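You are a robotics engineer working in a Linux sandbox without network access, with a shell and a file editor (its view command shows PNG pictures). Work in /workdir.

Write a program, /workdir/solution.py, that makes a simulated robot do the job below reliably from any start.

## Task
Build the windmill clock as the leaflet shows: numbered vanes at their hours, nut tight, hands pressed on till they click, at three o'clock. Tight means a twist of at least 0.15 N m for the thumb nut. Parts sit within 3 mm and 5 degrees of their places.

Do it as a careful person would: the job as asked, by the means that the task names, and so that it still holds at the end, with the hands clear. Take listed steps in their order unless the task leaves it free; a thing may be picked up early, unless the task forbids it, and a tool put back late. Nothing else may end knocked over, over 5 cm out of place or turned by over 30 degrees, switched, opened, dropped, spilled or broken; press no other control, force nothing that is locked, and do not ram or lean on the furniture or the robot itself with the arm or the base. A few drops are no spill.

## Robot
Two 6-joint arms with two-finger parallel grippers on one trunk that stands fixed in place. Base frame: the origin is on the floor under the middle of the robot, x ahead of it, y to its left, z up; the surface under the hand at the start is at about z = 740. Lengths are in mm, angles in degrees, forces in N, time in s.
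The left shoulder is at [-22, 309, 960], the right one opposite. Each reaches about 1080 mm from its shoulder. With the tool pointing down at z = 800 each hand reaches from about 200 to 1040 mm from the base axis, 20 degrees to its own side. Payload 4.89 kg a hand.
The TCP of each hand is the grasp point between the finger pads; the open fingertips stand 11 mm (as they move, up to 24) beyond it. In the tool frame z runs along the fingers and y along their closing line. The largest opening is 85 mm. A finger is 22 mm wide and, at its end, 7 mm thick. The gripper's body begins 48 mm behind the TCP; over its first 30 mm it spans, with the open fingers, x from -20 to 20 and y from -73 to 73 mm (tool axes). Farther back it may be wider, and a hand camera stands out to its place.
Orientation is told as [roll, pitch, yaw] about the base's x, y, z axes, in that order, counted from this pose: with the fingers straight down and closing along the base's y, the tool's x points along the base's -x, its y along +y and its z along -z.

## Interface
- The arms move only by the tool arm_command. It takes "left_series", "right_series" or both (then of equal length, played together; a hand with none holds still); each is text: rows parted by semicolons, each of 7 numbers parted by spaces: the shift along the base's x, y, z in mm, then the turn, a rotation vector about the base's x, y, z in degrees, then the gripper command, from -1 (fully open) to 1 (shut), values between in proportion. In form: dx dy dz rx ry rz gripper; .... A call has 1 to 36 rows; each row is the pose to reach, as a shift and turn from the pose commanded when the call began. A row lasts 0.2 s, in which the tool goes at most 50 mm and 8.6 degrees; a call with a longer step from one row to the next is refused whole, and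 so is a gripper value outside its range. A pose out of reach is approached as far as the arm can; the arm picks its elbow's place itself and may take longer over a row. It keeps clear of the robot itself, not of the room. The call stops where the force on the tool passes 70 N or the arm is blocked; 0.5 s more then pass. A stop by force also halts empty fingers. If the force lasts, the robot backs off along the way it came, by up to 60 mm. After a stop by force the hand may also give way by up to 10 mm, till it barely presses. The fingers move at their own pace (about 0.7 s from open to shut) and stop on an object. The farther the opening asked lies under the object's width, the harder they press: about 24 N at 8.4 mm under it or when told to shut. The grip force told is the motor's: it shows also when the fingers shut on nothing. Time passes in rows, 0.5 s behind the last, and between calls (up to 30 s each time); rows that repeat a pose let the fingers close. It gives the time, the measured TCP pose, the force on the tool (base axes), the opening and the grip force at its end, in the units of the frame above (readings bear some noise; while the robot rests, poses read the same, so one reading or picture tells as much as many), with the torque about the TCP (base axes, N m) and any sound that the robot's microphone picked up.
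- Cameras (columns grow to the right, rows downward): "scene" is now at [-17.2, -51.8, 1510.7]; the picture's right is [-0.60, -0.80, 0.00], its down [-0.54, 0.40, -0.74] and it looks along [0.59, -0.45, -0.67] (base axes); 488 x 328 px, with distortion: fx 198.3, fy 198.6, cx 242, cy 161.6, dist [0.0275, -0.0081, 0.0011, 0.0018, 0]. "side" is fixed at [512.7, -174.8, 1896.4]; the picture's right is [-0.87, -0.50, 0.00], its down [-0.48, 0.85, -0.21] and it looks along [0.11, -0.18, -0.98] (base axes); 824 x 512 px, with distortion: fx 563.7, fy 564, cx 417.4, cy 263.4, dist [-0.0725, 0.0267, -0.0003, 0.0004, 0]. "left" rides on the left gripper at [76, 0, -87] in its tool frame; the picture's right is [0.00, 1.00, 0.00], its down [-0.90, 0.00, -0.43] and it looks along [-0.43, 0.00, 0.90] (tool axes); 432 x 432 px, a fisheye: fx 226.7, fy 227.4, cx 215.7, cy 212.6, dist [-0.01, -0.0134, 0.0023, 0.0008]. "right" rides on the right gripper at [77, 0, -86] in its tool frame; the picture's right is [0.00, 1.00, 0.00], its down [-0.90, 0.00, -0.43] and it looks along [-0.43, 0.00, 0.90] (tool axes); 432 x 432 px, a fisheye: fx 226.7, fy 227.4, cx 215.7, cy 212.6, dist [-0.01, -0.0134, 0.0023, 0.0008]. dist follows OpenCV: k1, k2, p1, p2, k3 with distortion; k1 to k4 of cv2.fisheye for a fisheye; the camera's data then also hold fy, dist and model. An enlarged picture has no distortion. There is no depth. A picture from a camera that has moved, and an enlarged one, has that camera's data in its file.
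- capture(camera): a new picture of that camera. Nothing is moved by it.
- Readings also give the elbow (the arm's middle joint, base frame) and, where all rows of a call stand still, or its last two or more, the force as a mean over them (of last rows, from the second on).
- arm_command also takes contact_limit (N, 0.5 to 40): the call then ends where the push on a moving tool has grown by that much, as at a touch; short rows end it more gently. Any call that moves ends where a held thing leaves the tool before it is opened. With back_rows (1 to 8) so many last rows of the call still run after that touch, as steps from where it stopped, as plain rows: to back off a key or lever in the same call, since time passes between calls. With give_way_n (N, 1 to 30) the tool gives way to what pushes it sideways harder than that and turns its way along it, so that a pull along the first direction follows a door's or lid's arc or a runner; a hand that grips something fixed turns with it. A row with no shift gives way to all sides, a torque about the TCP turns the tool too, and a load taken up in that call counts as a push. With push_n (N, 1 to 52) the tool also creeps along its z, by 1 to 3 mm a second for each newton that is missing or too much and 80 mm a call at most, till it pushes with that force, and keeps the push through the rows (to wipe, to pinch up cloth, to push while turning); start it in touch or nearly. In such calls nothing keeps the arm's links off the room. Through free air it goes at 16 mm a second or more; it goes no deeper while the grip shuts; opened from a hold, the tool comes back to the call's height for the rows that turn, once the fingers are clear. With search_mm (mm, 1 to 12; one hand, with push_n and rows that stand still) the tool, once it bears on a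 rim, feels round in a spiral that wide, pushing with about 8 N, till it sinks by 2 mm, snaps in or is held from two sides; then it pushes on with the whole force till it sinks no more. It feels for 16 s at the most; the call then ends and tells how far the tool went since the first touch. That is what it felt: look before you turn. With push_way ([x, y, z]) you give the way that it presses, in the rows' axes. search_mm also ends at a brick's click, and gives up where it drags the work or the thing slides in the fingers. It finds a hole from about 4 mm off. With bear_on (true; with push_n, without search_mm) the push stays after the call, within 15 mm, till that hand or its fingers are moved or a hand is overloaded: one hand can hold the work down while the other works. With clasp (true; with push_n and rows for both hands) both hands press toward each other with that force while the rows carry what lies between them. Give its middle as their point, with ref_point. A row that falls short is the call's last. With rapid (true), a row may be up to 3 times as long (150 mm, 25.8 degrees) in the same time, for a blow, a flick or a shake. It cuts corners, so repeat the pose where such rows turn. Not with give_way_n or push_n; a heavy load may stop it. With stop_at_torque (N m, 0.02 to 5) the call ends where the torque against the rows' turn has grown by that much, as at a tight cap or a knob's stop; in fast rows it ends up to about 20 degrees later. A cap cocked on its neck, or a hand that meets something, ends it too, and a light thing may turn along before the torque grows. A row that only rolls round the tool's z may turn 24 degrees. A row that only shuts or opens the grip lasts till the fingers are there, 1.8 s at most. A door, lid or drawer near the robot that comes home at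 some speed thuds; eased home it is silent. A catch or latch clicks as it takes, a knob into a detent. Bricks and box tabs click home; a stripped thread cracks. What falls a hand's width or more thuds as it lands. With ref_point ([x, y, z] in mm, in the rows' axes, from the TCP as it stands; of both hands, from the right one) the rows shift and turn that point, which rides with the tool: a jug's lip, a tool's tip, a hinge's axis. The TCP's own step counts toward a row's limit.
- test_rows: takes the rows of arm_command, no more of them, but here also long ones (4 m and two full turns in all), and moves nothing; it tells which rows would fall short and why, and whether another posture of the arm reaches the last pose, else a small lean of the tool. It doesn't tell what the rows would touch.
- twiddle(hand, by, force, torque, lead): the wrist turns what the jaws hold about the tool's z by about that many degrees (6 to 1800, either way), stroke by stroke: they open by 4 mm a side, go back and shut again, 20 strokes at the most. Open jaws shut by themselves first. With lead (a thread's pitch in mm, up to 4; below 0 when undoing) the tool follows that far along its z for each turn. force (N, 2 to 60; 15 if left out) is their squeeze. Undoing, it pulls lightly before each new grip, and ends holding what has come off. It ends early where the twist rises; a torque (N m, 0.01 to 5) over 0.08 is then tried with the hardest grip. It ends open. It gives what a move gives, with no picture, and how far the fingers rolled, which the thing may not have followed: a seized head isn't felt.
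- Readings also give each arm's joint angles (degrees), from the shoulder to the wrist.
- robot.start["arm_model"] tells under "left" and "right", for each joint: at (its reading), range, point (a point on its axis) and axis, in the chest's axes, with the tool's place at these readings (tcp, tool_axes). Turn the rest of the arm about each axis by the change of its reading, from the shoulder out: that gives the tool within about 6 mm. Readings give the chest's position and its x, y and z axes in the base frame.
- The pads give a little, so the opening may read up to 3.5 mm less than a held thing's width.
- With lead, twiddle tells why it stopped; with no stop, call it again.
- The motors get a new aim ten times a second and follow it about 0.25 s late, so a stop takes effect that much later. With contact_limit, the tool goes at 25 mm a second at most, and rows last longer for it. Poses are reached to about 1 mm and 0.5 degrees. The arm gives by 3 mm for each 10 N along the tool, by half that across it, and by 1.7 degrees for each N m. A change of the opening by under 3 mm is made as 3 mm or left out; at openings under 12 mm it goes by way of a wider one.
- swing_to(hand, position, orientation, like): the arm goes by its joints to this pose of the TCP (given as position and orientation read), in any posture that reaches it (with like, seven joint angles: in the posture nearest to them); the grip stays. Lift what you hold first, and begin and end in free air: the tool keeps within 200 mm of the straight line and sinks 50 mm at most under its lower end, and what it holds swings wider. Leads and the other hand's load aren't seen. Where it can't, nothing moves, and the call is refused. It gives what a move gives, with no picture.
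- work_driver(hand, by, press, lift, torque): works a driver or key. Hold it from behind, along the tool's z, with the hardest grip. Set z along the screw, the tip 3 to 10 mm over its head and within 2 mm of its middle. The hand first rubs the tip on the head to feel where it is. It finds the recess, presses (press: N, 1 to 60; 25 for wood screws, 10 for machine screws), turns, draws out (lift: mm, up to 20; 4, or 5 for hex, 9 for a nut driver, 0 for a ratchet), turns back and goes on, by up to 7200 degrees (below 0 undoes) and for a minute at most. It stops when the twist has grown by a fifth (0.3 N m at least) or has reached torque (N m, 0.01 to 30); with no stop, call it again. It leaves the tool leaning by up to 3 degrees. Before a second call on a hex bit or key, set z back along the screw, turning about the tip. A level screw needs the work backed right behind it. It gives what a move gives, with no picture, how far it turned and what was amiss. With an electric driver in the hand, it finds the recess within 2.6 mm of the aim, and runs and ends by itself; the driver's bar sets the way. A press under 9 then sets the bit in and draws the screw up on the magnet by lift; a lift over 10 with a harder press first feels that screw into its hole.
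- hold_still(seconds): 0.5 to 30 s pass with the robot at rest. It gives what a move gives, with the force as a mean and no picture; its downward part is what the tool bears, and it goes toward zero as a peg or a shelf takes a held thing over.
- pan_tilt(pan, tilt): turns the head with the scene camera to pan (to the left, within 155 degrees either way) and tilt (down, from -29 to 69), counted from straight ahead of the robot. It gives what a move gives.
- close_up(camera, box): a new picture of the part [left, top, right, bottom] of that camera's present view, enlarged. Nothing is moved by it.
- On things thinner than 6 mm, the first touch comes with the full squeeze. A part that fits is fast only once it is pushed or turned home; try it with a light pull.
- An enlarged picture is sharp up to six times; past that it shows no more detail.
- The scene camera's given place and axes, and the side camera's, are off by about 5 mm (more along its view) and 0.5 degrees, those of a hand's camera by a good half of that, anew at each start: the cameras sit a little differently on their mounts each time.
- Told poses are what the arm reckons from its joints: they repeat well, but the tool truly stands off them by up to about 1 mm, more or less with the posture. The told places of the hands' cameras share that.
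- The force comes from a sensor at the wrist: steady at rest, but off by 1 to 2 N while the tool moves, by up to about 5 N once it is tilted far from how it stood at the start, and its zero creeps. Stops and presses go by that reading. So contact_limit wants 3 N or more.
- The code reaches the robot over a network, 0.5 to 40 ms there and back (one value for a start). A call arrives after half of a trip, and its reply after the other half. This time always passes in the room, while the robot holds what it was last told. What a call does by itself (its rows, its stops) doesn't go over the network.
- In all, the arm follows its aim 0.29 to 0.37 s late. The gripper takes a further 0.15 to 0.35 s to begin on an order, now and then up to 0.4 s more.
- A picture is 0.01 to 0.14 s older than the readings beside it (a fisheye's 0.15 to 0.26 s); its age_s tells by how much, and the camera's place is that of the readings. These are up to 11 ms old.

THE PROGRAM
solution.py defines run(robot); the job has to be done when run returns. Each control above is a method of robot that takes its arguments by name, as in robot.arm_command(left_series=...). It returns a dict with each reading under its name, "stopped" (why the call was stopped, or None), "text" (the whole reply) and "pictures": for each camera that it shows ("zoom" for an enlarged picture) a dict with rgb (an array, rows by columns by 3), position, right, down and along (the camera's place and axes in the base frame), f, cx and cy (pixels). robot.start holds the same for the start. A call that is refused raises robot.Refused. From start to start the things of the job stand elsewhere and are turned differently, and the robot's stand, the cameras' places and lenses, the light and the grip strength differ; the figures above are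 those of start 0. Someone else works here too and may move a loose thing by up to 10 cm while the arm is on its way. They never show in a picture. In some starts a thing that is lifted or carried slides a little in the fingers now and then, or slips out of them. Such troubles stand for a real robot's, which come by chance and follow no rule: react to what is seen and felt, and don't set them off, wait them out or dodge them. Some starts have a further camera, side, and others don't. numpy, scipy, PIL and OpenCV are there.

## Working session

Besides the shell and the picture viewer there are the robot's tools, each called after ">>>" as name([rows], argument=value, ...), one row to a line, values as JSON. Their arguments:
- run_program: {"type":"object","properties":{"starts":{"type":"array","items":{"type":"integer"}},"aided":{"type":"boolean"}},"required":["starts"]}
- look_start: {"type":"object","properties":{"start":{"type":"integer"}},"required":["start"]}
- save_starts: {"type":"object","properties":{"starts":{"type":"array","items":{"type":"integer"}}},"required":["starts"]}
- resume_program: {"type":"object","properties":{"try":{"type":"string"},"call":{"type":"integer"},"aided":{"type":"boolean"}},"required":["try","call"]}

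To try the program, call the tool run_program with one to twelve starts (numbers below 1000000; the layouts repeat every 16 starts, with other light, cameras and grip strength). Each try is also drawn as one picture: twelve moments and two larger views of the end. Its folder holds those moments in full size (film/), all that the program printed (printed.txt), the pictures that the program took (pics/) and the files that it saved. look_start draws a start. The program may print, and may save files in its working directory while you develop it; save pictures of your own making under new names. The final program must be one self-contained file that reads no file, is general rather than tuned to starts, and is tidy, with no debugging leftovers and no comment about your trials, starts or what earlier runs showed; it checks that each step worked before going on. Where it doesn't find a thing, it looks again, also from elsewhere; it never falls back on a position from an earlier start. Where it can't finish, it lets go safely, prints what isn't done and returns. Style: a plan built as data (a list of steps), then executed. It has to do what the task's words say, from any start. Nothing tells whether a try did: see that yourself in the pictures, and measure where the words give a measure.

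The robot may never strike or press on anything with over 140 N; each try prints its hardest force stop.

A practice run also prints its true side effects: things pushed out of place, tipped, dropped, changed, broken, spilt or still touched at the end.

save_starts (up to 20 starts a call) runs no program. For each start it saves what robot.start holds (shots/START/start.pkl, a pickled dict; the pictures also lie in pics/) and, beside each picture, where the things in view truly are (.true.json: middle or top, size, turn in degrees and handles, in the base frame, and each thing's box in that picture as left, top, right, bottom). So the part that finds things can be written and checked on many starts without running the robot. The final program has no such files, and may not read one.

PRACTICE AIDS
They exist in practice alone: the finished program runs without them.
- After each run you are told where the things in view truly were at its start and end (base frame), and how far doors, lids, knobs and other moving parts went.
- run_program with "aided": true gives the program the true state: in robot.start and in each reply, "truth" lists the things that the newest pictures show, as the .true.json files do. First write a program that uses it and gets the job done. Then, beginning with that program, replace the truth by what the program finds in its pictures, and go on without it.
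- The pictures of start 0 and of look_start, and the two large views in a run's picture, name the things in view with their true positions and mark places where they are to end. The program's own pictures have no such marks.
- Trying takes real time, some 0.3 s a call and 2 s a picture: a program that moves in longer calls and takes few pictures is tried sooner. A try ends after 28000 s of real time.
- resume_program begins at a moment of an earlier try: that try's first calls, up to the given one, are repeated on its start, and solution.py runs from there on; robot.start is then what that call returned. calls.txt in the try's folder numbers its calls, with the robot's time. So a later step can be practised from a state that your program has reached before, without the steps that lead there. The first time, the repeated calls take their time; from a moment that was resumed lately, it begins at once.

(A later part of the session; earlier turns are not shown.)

```bash
cd /workdir && cat src/e_scene.py
```

```text
# ---------------------------------------------------------------- where things are

def box(centre, *half):
    """The corners of a box around a point, or around a pose's origin."""
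    corners = np.array(list(itertools.product(*((-h, h) for h in half))), float)
    return apply(centre, corners) if np.ndim(centre) == 2 else corners + centre


def around(points, margin):
    return (points[::5, None] + box(np.zeros(3), margin, margin, 0)).reshape(-1, 3)


class Scene:
    """What is known of the board, the wheel and the loose parts, and how it is found out."""

    HAND_CORNERS = np.array([(x, y, z, 1) for x, y in rectangle(25, 73) for z in (-48, -240)]
                            + [(105, y, -90, 1) for y in (-25, 25)]).T
    BEYOND = 150.0             # no part of an arm goes farther beyond the board's ends: a wall may be there
    FOREARM = 53.0             # half of its thickness
    TRAVEL_HEIGHT = 125.0      # of the TCP over the board: the fingers clear the spindle
    FOUND = 0.55               # the least score of a part that counts as seen
    WHEEL_FOUND = 0.4
    STATIONS = [(0, -330, 0), (0, 330, 0), (0, 0, 0),      # x, y and yaw on the board, to survey from
                (40, -440, 90), (40, 440, 90), (0, -150, 90), (0, 150, 90)]

    def __init__(self, link):
        self.link, self.arms = link, [Arm(link, "right"), Arm(link, "left")]
        self.board = self.wheel = self.working = None
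        self.mounted = [("plain", 12)]     # kinds and hours; the vane for twelve comes mounted
        self.loose = []
        self.leads = []                    # places at which a part went missing
        self.ghosts = []                   # parts that were not there on a closer look

    @property
    def clock(self):
        return FRAME + joined(MODELS[kind].shape.at(seat(kind, hour)) for kind, hour in self.mounted)

    @property
    def seated(self):
        return [Part(kind, self.wheel @ seat(kind, hour)) for kind, hour in self.mounted]

    def mount(self, kind, hour):
        """Notes that a part which was loose now belongs to the clock."""
        self.mounted.append((kind, hour))
        self.loose = [part for part in self.loose if not (part.kind == kind and part.is_at(self.seated[-1]))]

    def heights(self, points, margin=0.0):
        """How high the points are over the board, widened by the margin, or over the table."""
        local = apply(inv(self.board), points)
        return local[..., 2] + BOARD_THICKNESS * (abs(local[..., :2]) > BOARD_SIZE / 2 + margin).any(-1)

    def strain(self, arm, tools):
        """What tool poses cost: more where the hand sticks out over the board's edges, infinite out of bounds."""
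        corners = (inv(self.board) @ tools @ self.HAND_CORNERS)[..., :2, :]
        behind = corners[..., 0, :].max(-1) - BOARD_SIZE[0] / 2
        beside = abs(corners[..., 1, :]).max(-1) - BOARD_SIZE[1] / 2
        forearm = abs(apply(inv(self.board), arm.posture(tools).forearm)[..., 1]) + self.FOREARM - BOARD_SIZE[1] / 2
        allowed = arm.reaches(tools) & (np.maximum(beside, forearm) < self.BEYOND)
        return np.where(allowed, 1.5 * (behind - 15).clip(0) + 0.3 * (beside - 70).clip(0), np.inf)

    def travel(self, arm, pose):
        """Moves the empty hand to the pose, once the other arm is out of the way."""
        if self.working is not arm:
            self.park(self.arms[arm is self.arms[0]])
            self.working = arm
        arm.travel(pose, self.board[2, 3] + self.TRAVEL_HEIGHT)

    def park(self, arm):
        pose = level(*arm.base[:2] * (1, 0.85) + (380, 0), TABLE + 290) @ DOWN
        if abs(difference(pose, arm.aim)).max() > 5:
            arm.travel(pose, TABLE + 200)

    def viewpoint(self, arm, target, distance, yaws, least_tilt=0):
        """The best pose from which the arm's camera looks down on the target, and its cost."""
        outward = np.cross((0, 0, -1), unit((target - arm.base) * (1, 1, 0)))
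        options = list(itertools.product(range(least_tilt, 41, 10), enumerate(yaws)))
        back = shift(*-arm.lens[:3, 3] - distance * unit(np.array([-0.14, 0, 1])))
        poses = np.array([shift(*target) @ turn(*outward * tilt) @ turn(z=yaw) @ DOWN @ back
                          for tilt, (_, yaw) in options])
        costs = [tilt + 2 * rank for tilt, (rank, _) in options] + self.strain(arm, poses)
        return costs.min(), poses[costs.argmin()]

    def view(self, target, distance, yaws=None, arm=None, least_tilt=0):
        """Brings a hand's camera over the target. Returns that arm."""
        choices = []
        for each in [arm] if arm else self.arms:
            near = heading(each.aim @ DOWN) + np.array([0, 40, -40, 80, -80, 130, -130, 180])
            cost, pose = self.viewpoint(each, target, distance, near if yaws is None else yaws, least_tilt)
            cost += 0.05 * norm(target - each.base) + 15 * (each is not self.working)
            choices.append((cost, pose, each))
        cost, pose, arm = min(choices, key=lambda choice: choice[0])
        if cost == np.inf:
            raise Trouble(f"no camera gets a view of {target.round()}")
        if not arm.calibrated:
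            self.calibrate(arm)
        self.travel(arm, pose)
        return arm

    # ------------------------------------------------------------ the wheel

    def spot_wheel(self):
        """Finds the wheel roughly, from wherever the cameras are; else from other places."""
        head, plane = Camera(self.link.robot, "scene"), level(700, -100, TABLE + BOARD_THICKNESS)
        for pan in (None, 0, -45, 45):
            if pan is not None:
                self.link.call("pan_tilt", pan=pan, tilt=45)
                for arm, side in zip(self.arms, (-1, 1)):
                    arm.travel(level(450, side * (350 - abs(pan) * 3), TABLE + 330) @ DOWN, TABLE + 300)
            whole = head.picture()
            cameras = [lambda points: head.picture(whole.told, points)] + [a.picture for a in self.arms]
            for picture, closer in zip([whole, None, None], cameras):
                for rough in sightings(self.clock, 20, [picture or closer(None)], plane, (450, 800), 4, count=3):
                    match = self.search_wheel([closer(box(rough.pose, 170, 170, 20))], rough.pose, 40)
                    if match.score > self.WHEEL_FOUND:
                        self.wheel = self.board = match.pose
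                        return
        raise Trouble("the clock frame is nowhere to be seen")

    def search_wheel(self, pictures, near, reach):
        clock = self.clock
        guesses = sightings(clock, 20, pictures, near, (130 + reach, 130 + reach), 2, count=3)
        score, pose = best_of(fit(clock, shift(z=z) @ guess.pose, pictures, LEVEL, 6)
                              for guess in guesses for z in (-10, 0, 10))
        hours = round(wrapped(heading(near) - heading(pose)) / 30)
        unturned = fit(clock, pose @ turn(z=30 * hours), pictures, LEVEL, 3)
        if unturned.score > score - 0.06:      # a full wheel looks much the same at every hour
            score, pose = unturned
        return Match(score, level(*pose[:2, 3], near[2, 3], heading(pose)))

    def find_wheel(self, arm=None):
        """Looks for the wheel around the place where it was."""
        for distance, tilt in ((300, 0), (400, 10)):
            viewer = self.view(self.wheel[:3, 3], distance, arm=arm, least_tilt=tilt)
            match = self.search_wheel([viewer.picture(box(self.wheel, 200, 240, 20))], self.wheel, 130)
            if match.score > self.WHEEL_FOUND:
                self.wheel = match.pose
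                return
        raise Trouble("the clock frame is not where it was")

    def calibrate(self, arm):
        """Finds how the camera sits on the hand, from several views of the wheel."""
        arm.calibrated = True
        try:
            self.find_wheel(arm)
            pictures = []
            for distance, yaw, tilt in ((260, 0, 0), (190, 100, 0), (210, 0, 30), (190, -100, 0)):
                yaw += arm.posture(arm.aim).bearing
                self.view(apply(self.wheel, (0, 0, 20)), distance, [yaw, yaw + 25, yaw - 25], arm, tilt)
                pictures += [arm.picture(box(self.wheel @ shift(z=20), h, h, 10)) for h in (125, 55)]
            self.adjust(arm.camera, pictures)
        except Trouble:
            arm.calibrated, arm.camera.mount = False, np.eye(4)
            raise

    def adjust(self, camera, pictures):
        clock, trials = self.clock, []
        for depth in (-12, -6, 0, 6, 12):
            camera.mount = shift(z=depth)
            trials.append((fit(clock, self.wheel, pictures[::2], LEVEL, 7, calibrate=True), camera.mount))
        match, camera.mount = max(trials, key=lambda trial: trial[0].score)
        start = level(*match.pose[:2, 3], self.wheel[2, 3], heading(match.pose))
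        wheel = fit(clock, start, pictures, LEVEL * (1, 1, 0.2, 1, 1, 1), 3, calibrate=True).pose
        if min(fit(clock, wheel, [picture], FIXED, 0).score for picture in pictures) < 0.3:
            raise Trouble(f"the {camera.name} camera could not be calibrated")
        self.wheel, self.board = wheel, shift(z=wheel[2, 3] - self.board[2, 3]) @ self.board

    def track_wheel(self, pictures, others=Shape()):
        """Takes the wheel's pose anew from pictures in which it is about where it was.

        Others hide a part of it and cast shadows on the rest: then less of it has to show.
        """
        clock = self.clock
        match = fit(clock, self.wheel, pictures, FLAT, 5, others)
        if match.score < self.FOUND:
            moves = [turn(z=yaw) for yaw in (-8, -4, 4, 8)] + [shift(*step) for step in circle(7, 6)]
            guesses = [match.pose] + [self.wheel @ move for move in moves]
            match = best_of([match] + [fit(clock, guess, pictures, FLAT, 5, others) for guess in guesses])
        if match.score < self.WHEEL_FOUND - 0.1 * bool(others.lumps):
            raise Trouble("the wheel is not where it was")
        self.wheel = match.pose

    def is_seated(self, kind, hour, pictures, rise=0.0):
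        """Whether the pictures show this part on its seat, or by rise above it."""
        model, place = MODELS[kind], shift(z=rise) @ self.wheel @ seat(kind, hour)
        above = joined(MODELS[other].shape.at(self.wheel @ seat(other, at)) for other, at in self.mounted
                       if MODELS[other].seat[2, 3] > model.seat[2, 3])
        guesses = [place @ turn(z=yaw) for yaw in ((0,) if model.symmetry == 360 else (-10, 0, 10))]
        flat, free = (best_of(fit(model.shape, guess, pictures, slack, 3, above) for guess in guesses)
                      for slack in (FLAT, FREE))
        seen = free if free.score > flat.score + 0.15 else flat
        off, lifted = difference(seen.pose, place), apply(seen.pose - place, model.shape.points)[:, 2].max()
        return (seen.score > 0.45 and norm(off[:2]) < 2.5 and off[2] < 2 and lifted < 4.5
                and (model.symmetry < 360 or abs(off[5]) < 4))

    def amiss(self):
        """The mounted parts that none of several views shows on their seats."""
        doubtful = self.mounted[1:]
        for yaw in (0, 120, -120):
            if doubtful:
                yaws = heading(self.wheel) + yaw + np.array([0, 30, -30, 60, -60])
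                arm = self.view(apply(self.wheel, (0, 0, 30)), 250, yaws, least_tilt=20 * (yaw == 0))
                self.track_wheel([arm.picture(box(self.wheel @ shift(z=25), 150, 150, 0))])
                doubtful = [place for place in doubtful if not self.confirms(arm, *place)]
        return doubtful

    def confirms(self, arm, kind, hour):
        part = Part(kind, self.wheel @ seat(kind, hour))
        pictures = [arm.picture(around(part.points, 10))]
        return (self.is_seated(kind, hour, pictures)
                and (kind not in NUMERALS or numeral(pictures, part.pose) in (kind, None)))

    # ------------------------------------------------------------ loose parts

    def from_spindle(self, points):
        """How near to the spindle the points come, seen from above."""
        return norm(points[..., :2] - self.wheel[:2, 3], axis=-1).min(-1)

    def on_wheel(self, part):
        return self.from_spindle(part.points) < DIAL_RADIUS + 7

    def on_spindle(self, part):
        return self.from_spindle(part.pose[None, :3, 3]) < 6

    def locate(self, guess, pictures):
        """Fits a part near the guess: lying flat, else leaning on the board's edge, else on other things."""
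        shape, eye, pivot = guess.model.shape, pictures[0].place[:3, 3], guess.middle
        pictures = [picture for picture in pictures if picture.shows(guess.points).mean() > 0.1] or pictures
        flat = shift(*pivot) @ turn(z=heading(guess.pose)) @ shift(*-apply(inv(guess.pose), pivot))
        crowded = self.on_wheel(guess) or any(
            not part.is_at(guess) and KDTree(part.points[:, :2]).query(guess.points[:, :2])[0].min() < 2
            for part in self.loose)

        def raised(pose, height):
            return shift(*(pivot - eye) * height / (pivot - eye)[2]) @ pose

        def resting(pose, height=0):
            for _ in range(2):
                pose = raised(pose, height - self.heights(apply(pose, shape.points)).min())
            return pose

        def tilted(*angles):
            return [shift(*pivot) @ turn(*angle * way) @ shift(*-pivot) @ flat
                    for angle in angles for way in circle(1, 8)]

        def likely(match, stage):
            points = apply(match.pose, shape.points)
            sunk, afloat = -self.heights(points, -2.5).min(), self.heights(points, 2.5).min() * (not crowded)
            doubt = 0.04 * stage + 0.03 * max(sunk - 2, afloat - 2, 0) + 0.004 * max(lean(match.pose) - 20, 0)
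            return Match(match.score - doubt, match.pose)

        top = self.board[2, 3] - flat[2, 3]
        board = BOARD.at(shift(z=-1.5) @ self.board)
        beside_rim = RIM_RADIUS - 8 < self.from_spindle(guess.points) < DIAL_RADIUS + 20
        roof = self.clock.at(self.wheel) if beside_rim else Shape()
        stages = [(FLAT, board + roof, [raised(flat, top), raised(flat, top - BOARD_THICKNESS)]),
                  (FREE, board, [guess.pose] + [resting(pose) for pose in tilted(8, 20, 35)])]
        if crowded:
            stages.append((FREE, board, [resting(pose, h) for pose in [flat] + tilted(15) for h in (10, 20, 32, 50)]))
        best = Match(0.0, guess.pose)
        for stage, (slack, others, starts) in enumerate(stages):
            if best.score < 0.8:
                best = best_of([best] + [likely(fit(shape, start, pictures, slack, 4, others), stage)
                                         for start in starts])
        kind = numeral(pictures, best.pose) if guess.model is VANE_MODEL else guess.kind
        return Part(kind or guess.kind, best.pose, best.score - 0.12 * (kind is None))

    def sighted(self, kind, pictures, plane, half, count):
        model = MODELS[kind]
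        turns = range(0, model.symmetry, 5)
        return [Part(kind, pose, score) for score, pose in
                sightings(model.shape, model.face, pictures, plane, half, 1.3, turns, count, model.dark)]

    def recognise(self, pictures, plane, half, kinds):
        """The loose parts of these kinds that the pictures show around the plane's origin."""
        vanes = any(MODELS[kind] is VANE_MODEL for kind in kinds)
        guesses = self.sighted("plain", pictures, plane, half, 20) if vanes else []
        for kind in kinds:
            if MODELS[kind] is not VANE_MODEL:
                guesses += self.sighted(kind, pictures, plane, half, 5)
        mounted, found = self.seated, []
        for guess in sorted(guesses, key=lambda part: -part.score):
            sure = [part for part in mounted + found if part.score > 0.75]
            if guess.score > 0.45 and not any(guess.is_at(part) for part in sure):
                found.append(self.locate(guess, pictures))
                found[-1].score -= 0.1 * sum(found[-1].is_at(ghost) for ghost in self.ghosts)
        found = sorted(found, key=lambda part: -part.score)
        return [part for k, part in enumerate(found) if part.score > self.FOUND
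                and not any(part.is_at(other) for other in mounted + found[:k])]

    def survey(self, x, y, yaw):
        """Notes the loose parts around this place on the board."""
        wanted = Counter(kind for kind, _ in {step[1:] for step in PLAN if step.kind} - set(self.mounted))
        plane, half = self.board @ level(x, y, 0, yaw), (220, 270)
        arm = self.view(plane[:3, 3], 500, heading(plane) + np.array([0, 180, 30, -30]))
        tiles = [arm.picture(box(plane @ shift(*corner), 115, 140, 0)) for corner in rectangle(105, 130)]
        edges = fit(BOARD, self.board, tiles, FLAT, 15)
        if edges.score > 0.5 and abs(y) > 250:
            self.board = edges.pose
        found = self.recognise(tiles, plane, half, list(wanted))
        found += [part for part in self.loose if not any(part.is_at(other) for other in found)
                  and (self.on_spindle(part) or (abs(apply(inv(plane), part.middle)[:2]) + 50 > half).any())]
        found.sort(key=lambda part: -part.score)
        self.loose = [part for k, part in enumerate(found)
                      if [other.kind for other in found[:k]].count(part.kind) < wanted[part.kind]]

    def examine(self, part, arm):
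        """Looks at a loose part from the hand over it. Returns it as it is now, or None if it is gone."""
        pictures = [arm.picture(around(part.points, 18))]
        seen = self.locate(part, pictures)
        if seen.score < 0.7:
            plane = level(*part.middle[:2], part.pose[2, 3])
            others = [self.locate(guess, pictures) for guess in self.sighted(part.kind, pictures, plane, (80, 80), 3)]
            seen = max([seen] + [other for other in others if norm(other.middle - part.middle) < 30],
                       key=lambda each: each.score)
        if seen.score < self.FOUND:
            self.ghosts.append(part)
            self.lose(part)
            return None
        self.loose = [other for other in self.loose if other is not part and not other.is_at(seen)] + [seen]
        return seen

    def inspect(self, part):
        """Examines a loose part from straight above; what no camera gets a view of is no part of the clock."""
        try:
            return self.examine(part, self.view(part.middle, 280))
        except Trouble:
            self.ghosts.append(part)
            self.lose(part)
            raise

    def lose(self, part):
        self.loose.remove(part)
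        self.leads.append(part.middle)

    def find(self, kind):
        """Follows the leads, then searches the whole board, until a loose part of this kind is known."""
        while self.leads:
            self.survey(*apply(inv(self.board), self.leads.pop())[:2].clip(-350, 350) * (0.3, 1), 0)
        for station in self.STATIONS:
            if any(part.kind == kind for part in self.loose):
                return
            self.survey(*station)
        if not any(part.kind == kind for part in self.loose):
            self.ghosts.clear()
            raise Trouble(f"no {kind} is to be seen")
```

```bash
cd /workdir && cat src/a_head.py src/b_shapes.py
```

```text
"""Builds the windmill clock: vanes, hub cover, thumb nut, hour hand and minute hand.

Parts are found by fitting their edges in the hand cameras' pictures. Each is picked up, measured
again in the fingers, set on its place under a force limit and checked before the next step begins.
Lengths are in mm and angles in degrees; a pose is a 4 x 4 matrix in the robot's base frame.
"""
import functools
import itertools
from collections import Counter, namedtuple

import cv2
import numpy as np
from scipy.spatial import ConvexHull, KDTree
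from scipy.spatial.transform import Rotation

# What to do, in the leaflet's order: a method of Job, the kind of part and the hour at which it points.
Step = namedtuple("Step", "action kind hour", defaults=(None, None))
PLAN = [
    Step("look_round"),
    Step("draw_frame_near"),
    Step("set_vane", "III", 3),
    Step("set_vane", "VI", 6),
    Step("set_vane", "IX", 9),
    *(Step("set_vane", "plain", hour) for hour in (1, 2, 4, 5, 7, 8, 10, 11)),
    Step("check_parts"),
    Step("set_cover", "cover", 12),
    Step("start_nut", "nut", 12),
    Step("check_parts"),
    Step("tighten_nut", "nut", 12),
    Step("press_hand", "hour hand", 3),
    Step("press_hand", "minute hand", 12),
    Step("put_frame_back"),
    Step("check_parts"),
]

TABLE = 740.0          # rough height of the table top
BOARD_THICKNESS = 9.0
FULL_OPENING = 85.0


class Trouble(Exception):
    """A step did not go as planned; it may be tried again."""


# ---------------------------------------------------------------- poses

def rigid(rotation=np.eye(3), place=(0, 0, 0)):
    pose = np.eye(4)
    pose[:3, :3], pose[:3, 3] = rotation, place
    return pose


def turn(x=0.0, y=0.0, z=0.0):
    """The pose that turns by this rotation vector."""
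    return rigid(Rotation.from_rotvec([x, y, z], degrees=True).as_matrix())


def shift(x=0.0, y=0.0, z=0.0):
    return rigid(place=(x, y, z))


def level(x, y, z, yaw=0.0):
    return shift(x, y, z) @ turn(z=yaw)


def nudged(pose, change):
    """The pose shifted by change[:3] and turned about its own origin by change[3:], base axes."""
    return rigid(turn(*change[3:])[:3, :3] @ pose[:3, :3], pose[:3, 3] + change[:3])


def difference(pose, start):
    """The change that nudges start to pose."""
    spin = Rotation.from_matrix(pose[:3, :3] @ start[:3, :3].T).as_rotvec(degrees=True)
    return np.r_[pose[:3, 3] - start[:3, 3], spin]


def apply(pose, points):
    return np.asarray(points, float) @ pose[:3, :3].T + pose[:3, 3]


def lean(pose):
    """How far the pose's z axis is from the vertical, up or down."""
    return np.degrees(np.arccos(np.clip(abs(pose[..., 2, 2]), 0, 1)))


def heading(pose):
    return np.degrees(np.arctan2(pose[1, 0], pose[0, 0]))


def wrapped(angle, period=360.0):
    return (angle + period / 2) % period - period / 2


def unit(vectors):
    return vectors / np.maximum(norm(vectors, axis=-1, keepdims=True), 1e-9)


inv, norm = np.linalg.inv, np.linalg.norm
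DOWN = turn(y=180)     # the tool with its fingers straight down, closing along the base's y


# ---------------------------------------------------------------- shapes

class Shape:
    """A thing as points along its edges, round shafts (foot, head, radius) and convex lumps."""

    def __init__(self, points=(), tangents=(), shafts=(), lumps=()):
        self.points, self.tangents = np.reshape(points, (-1, 3)), np.reshape(tangents, (-1, 3))
        self.shafts, self.lumps = list(shafts), list(lumps)

    def __add__(self, other):
        return Shape(np.vstack([self.points, other.points]),
                     np.vstack([self.tangents, other.tangents]),
                     self.shafts + other.shafts, self.lumps + other.lumps)

    def at(self, pose):
        shafts = [(apply(pose, foot), apply(pose, head), r) for foot, head, r in self.shafts]
        back = inv(pose)
        return Shape(apply(pose, self.points), self.tangents @ pose[:3, :3].T, shafts,
                     [planes @ back for planes in self.lumps])

    def clearance(self, points):
        """About how near the points come to the lumps; below zero if one is inside."""
        return min((points @ planes[:, :3].T + planes[:, 3]).max(1).min(initial=np.inf)
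                   for planes in self.lumps)

    def surface(self):
        """Points on its edges and all over its upper faces."""
        def inside(points):
            return np.any([(points @ planes[:, :3].T + planes[:, 3]).max(1) < 0 for planes in self.lumps], axis=0)

        x, y, z = self.points.T
        grid = np.array(list(itertools.product(np.arange(x.min(), x.max(), 6), np.arange(y.min(), y.max(), 6),
                                               np.unique(z.round(1)))))
        return np.vstack([self.points, grid[inside(grid - (0, 0, 0.2)) & ~inside(grid + (0, 0, 0.2))]])

    def hides(self, points, eye):
        hidden = np.zeros(len(points), bool)
        for planes in self.lumps:
            outside = points @ planes[:, :3].T + planes[:, 3] + 0.15
            rate = (eye - points) @ planes[:, :3].T + 1e-9
            crossing = -outside / rate
            hidden |= (np.where(rate < 0, crossing, 0).max(1).clip(0)
                       < np.where(rate > 0, crossing, 1).min(1).clip(None, 1))
        return hidden

    def edges(self, eye):
        """The points and tangents of the edges and shaft outlines that face the eye."""
        points, tangents = [self.points], [self.tangents]
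        for foot, head, radius in self.shafts:
            axis = unit(head - foot)
            toward = eye - foot - axis * np.dot(eye - foot, axis)
            sine = min(radius / max(norm(toward), 1e-6), 1)
            count = int(norm(head - foot) / 1.5)
            stem = foot + np.outer((np.arange(count) + 0.5) / count, head - foot)
            for side in (-1, 1):
                aside = side * np.sqrt(1 - sine ** 2) * np.cross(axis, unit(toward))
                points.append(stem + radius * (sine * unit(toward) + aside))
                tangents.append(np.tile(axis, (count, 1)))
        points, tangents = np.vstack(points), np.vstack(tangents)
        seen = ~self.hides(points, eye)
        return points[seen], tangents[seen]


def joined(shapes):
    return sum(shapes, Shape())


def circle(radius, corners=96):
    angles = np.arange(corners) * 2 * np.pi / corners
    return radius * np.c_[np.cos(angles), np.sin(angles)]


def mirrored(half):
    """An outline from its half on one side of the x axis."""
    return np.array(half + [(x, -y) for x, y in half[::-1] if y])


def rectangle(x, y):
    return mirrored([(-x, y), (x, y)])


def rim(outline, z, step=2.5):
    loop = np.c_[np.vstack([outline, outline[:1]]), np.full(len(outline) + 1, z)]
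    sides = np.diff(loop, axis=0)
    ends = np.cumsum(norm(sides, axis=1))
    count = max(10, round(ends[-1] / step))
    along = (np.arange(count) + 0.5) * ends[-1] / count
    side = np.searchsorted(ends, along)
    tangents = unit(sides[side])
    return Shape(loop[side + 1] - tangents * (ends[side] - along)[:, None], tangents)


def lump(corners):
    return Shape(lumps=[np.unique(ConvexHull(corners).equations.round(6), axis=0)])


def block(outline, bottom, top):
    return lump([(x, y, z) for x, y in outline for z in (bottom, top)])


def slab(outline, bottom, top, step=2.5):
    return rim(outline, bottom, step) + rim(outline, top, step) + block(outline, bottom, top)


def shaft(radius, bottom, top):
    return (block(circle(radius, 24 if radius > 5 else 8), bottom, top)
            + Shape(shafts=[(np.array([0, 0, bottom]), np.array([0, 0, top]), radius)]))


def disc(radius, bottom, top, step=2.5):
    return shaft(radius, bottom, top) + rim(circle(radius), bottom, step) + rim(circle(radius), top, step)


def hole(radius, z, x=0.0):
    return rim(circle(radius) + (x, 0), z, 1.5)


def fingertip(width):
    """How far the fingertips stand beyond the TCP at this opening."""
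    return np.interp(width, [0, 20, 30, 40, 50, 65, 85], [23.8, 24, 23.3, 22.2, 20.7, 17.5, 11])


@functools.lru_cache(None)
def gripper(width):
    """The fingers, their links and the body in the tool frame, with points on the outer corners."""
    half, tip = width / 2, fingertip(width)
    pad = [(half, tip), (half + 7, tip), (half + 14, tip - 20), (half + 14, tip - 38), (half, tip - 38)]
    links = [(half + 6, tip - 32), (half + 20, tip - 32), (half + 31, -48), (12, -48)]
    shape = block(rectangle(20, 73), -78, -48) + rim(rectangle(20, 73), -48, 10)
    for side in (-1, 1):
        shape += lump([(x, side * y, z) for x in (-11, 11) for y, z in pad])
        shape += lump([(x, side * y, z) for x in (-19, 19) for y, z in links])
        shape += rim(rectangle(11, 3.5) + (0, side * (half + 3.5)), tip, 2)
    return shape


CAMERA_HOUSING = slab(rectangle(40, 25) + (60, 0), -115, -68, 10)
VANE = (slab(mirrored([(-59.9, 6.9), (54.1, 24), (56.2, 23.8), (58.1, 22.8), (59.4, 21.1), (59.8, 19)]), 0, 8.8)
        + hole(2.85, 8.8, -49) + hole(2.85, 8.8, 18))
COVER = disc(55.7, 0, 5.1, 4) + disc(19.9, 5.1, 15.2) + hole(4.35, 15.2)
NUT = slab(circle(13.5, 12), 0, 10, 1.4) + hole(4.3, 10)
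HUB = shaft(9, 0, 8.5) + rim(circle(9), 0, 1.5) + rim(circle(9), 9.2, 1.5)
HOUR_HAND = HUB + hole(3.05, 8.5) + slab(mirrored([(0, 2.3), (51.9, 9), (74.2, 0)]), 0, 1.3)
MINUTE_HAND = HUB + hole(2, 8.5) + slab(mirrored([(0, 2.6), (75.6, 6.1), (108.2, 0)]), 0, 1.3)
SPINDLE_TOP = 75.0
RIM_RADIUS, DIAL_RADIUS = 117.8, 153.0        # of the wheel, and of the vanes' ends
THREAD_LENGTH, THREAD_PITCH = 7.7, 1.25       # the nut's way down the spindle, and for each turn
BOARD_SIZE = np.array([350.0, 900.0])
BOARD = slab(rectangle(*BOARD_SIZE / 2), -BOARD_THICKNESS, 0, 6)


def clock_frame():
    """The wheel with its pins and spindle: origin on the board, x toward twelve o'clock."""
    inner, outer = circle(102.6, 24), circle(RIM_RADIUS, 24)
    shape = disc(53.5, 0, 20, 4) + shaft(4, 20, 55) + disc(2.85, 57, 67.5, 1) + shaft(1.75, 67.5, SPINDLE_TOP)
    shape += joined(rim(circle(radius), z, 5) for radius in (101.6, RIM_RADIUS) for z in (1, 20))
    shape += joined(block([inner[k], outer[k], outer[k - 1], inner[k - 1]], 1, 20) for k in range(24))
    shape += joined(slab(mirrored([(50, 6), (104, 6)]), 4, 17.5, 4).at(turn(z=a)) for a in (0, 120, 240))
    pin = shaft(2.4, 20, 24.6) + rim(circle(2.4), 20) + rim(circle(1.15), 28)
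    return shape + joined(pin.at(turn(z=a) @ shift(r)) for a in range(0, 360, 30) for r in (43, 110))


FRAME = clock_frame()
NUMERALS = {  # strokes from bottom to top, as places along the line of writing
    "III": [(-6.5, -6.5), (0, 0), (6.5, 6.5)],
    "VI": [(-3.7, -9), (-3.7, 1.6), (8.3, 8.3)],
    "IX": [(-8.3, -8.3), (-1.6, 9), (9, -1.6)],
}


Grasp = namedtuple("Grasp", "cost tool width opening")
STYLES = ([(0, 1.5, 16, 0), (0, 1.5, 9, 6), (0, 3, 9, 12), (0, 4.5, 9, 24)]     # roll, gap, room, cost
          + [(roll, 4, 12, 25 + abs(roll)) for roll in (-18, -12, -6, 6, 12, 18)])


@functools.lru_cache(None)
def tilted_tool(roll, pitch):
    return turn(x=roll) @ turn(y=pitch) @ DOWN


def grasps(foot, width, height, cost=0.0, touch=0.0, pitches=(*range(-30, 55, 6), -9, 9)):
    """Tool poses in a part's frame that grip two sides which rise from the foot, and meet them at x = touch.

    The tool may pitch about the closing line and roll across it. The higher fingertip stays by a gap
    over the foot, and the fingers come down with some room to spare.
    """
    found = []
    for pitch, (roll, gap, room, extra) in itertools.product(pitches, STYLES):
        sine = np.sin(np.radians(pitch))
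        middle = gap + 11 * abs(sine)
        if middle - touch * sine < height - 3.4:
            tips = foot @ shift(z=middle - width / 2 * np.sin(np.radians(abs(roll)))) @ tilted_tool(roll, pitch)
            found.append(Grasp(cost + extra + 0.3 * abs(pitch), tips @ shift(z=-fingertip(width)),
                               round(width), round(width) + room))
    return found


def vane_grasps(x):
    """A vane tapers: the pads' corners hold it toward its wide end, or, less surely, their edges if steep."""
    cost = 0.25 * abs(x - 15)
    return (grasps(level(x, 0, 0), 35.3 + 0.3 * x, 8.8, cost, 11)
            + grasps(level(x, 0, 0, 180), 35.3 + 0.3 * x, 8.8, cost, -11)
            + grasps(level(x, 0, 0, 180), 32.3 + 0.3 * x, 8.8, cost + 40, 11, (48, 54)))


def hub_grasps(yaw):
    """A hand is held by its hub; a finger may stand over its blade."""
    blade = 1.5 * bool(yaw % 180)
    return [grasp for x in (0, -4, 4, -7, 7)
            for grasp in grasps(turn(z=yaw) @ shift(x, 0, blade), 18, 9.3 - blade, 5 * blade + 2 * abs(x), -x)]


def nut_grasps(yaw):
    return [grasp for x in (0, -5, 5) for grasp in grasps(turn(z=yaw + 15) @ shift(x), 26, 10, 2 * abs(x), -x)]


class Model:
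    """A kind of part.

    face is the height of its plainest outline and symmetry the turn after which it looks the same.
    seat is where it sits on the wheel when it points at twelve, hover the height at which it is lined up
    with the seat, and most_lean how far the tool may lean there. dark are points at which it is black.
    """

    def __init__(self, shape, face, symmetry, seat, hover, most_lean, grasps, dark=()):
        self.shape, self.face, self.symmetry, self.dark = shape, face, symmetry, dark
        self.seat, self.rise, self.most_lean = seat, hover - seat[2, 3], most_lean
        self.grasps = list(itertools.chain(*grasps))
        self.costs, self.tools = np.array([g.cost for g in self.grasps]), np.array([g.tool for g in self.grasps])


def hand_model(shape, height):
    length = shape.points[:, 0].max()
    dark = np.vstack([hole(5.5, 0).points[::3], np.linspace((12, 0, 0), (0.85 * length, 0, 0), 12)])
    return Model(shape, 0.7, 360, shift(z=height), 82, 13, map(hub_grasps, YAWS), dark)


YAWS = range(0, 360, 30)
VANE_MODEL = Model(VANE, 8.8, 360, shift(92, 0, 20), 38, 19, map(vane_grasps, range(-39, 43, 9)))
MODELS = {
    **{name: VANE_MODEL for name in (*NUMERALS, "plain")},
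    "cover": Model(COVER, 5.1, 30, shift(z=29.8), 82, 19, (grasps(level(0, 0, 5.1, yaw), 40, 10) for yaw in YAWS)),
    "nut": Model(NUT, 10, 30, shift(z=45), 82, 13, map(nut_grasps, YAWS)),
    "hour hand": hand_model(HOUR_HAND, 57.4),
    "minute hand": hand_model(MINUTE_HAND, 68),
}


class Part:
    """A part and its pose; score tells how well it was seen."""

    def __init__(self, kind, pose, score=1.0):
        self.kind, self.pose, self.score, self.model = kind, pose, score, MODELS[kind]

    @property
    def points(self):
        return apply(self.pose, self.model.shape.points)

    @property
    def surface(self):
        return apply(self.pose, self.model.shape.surface)

    @property
    def middle(self):
        points = self.model.shape.points
        return apply(self.pose, (points.min(0) + points.max(0)) / 2)

    def is_at(self, other):
        """Whether the two can only be the same thing."""
        turned = abs(wrapped(heading(self.pose) - heading(other.pose), self.model.symmetry))
        if self.model is not other.model:
            return norm((self.pose - other.pose)[:3, 3]) < 6
        return norm((self.middle - other.middle)[:2]) < (30 if turned < 20 else 12)


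def seat(kind, hour):
    return turn(z=-30 * hour) @ MODELS[kind].seat
```

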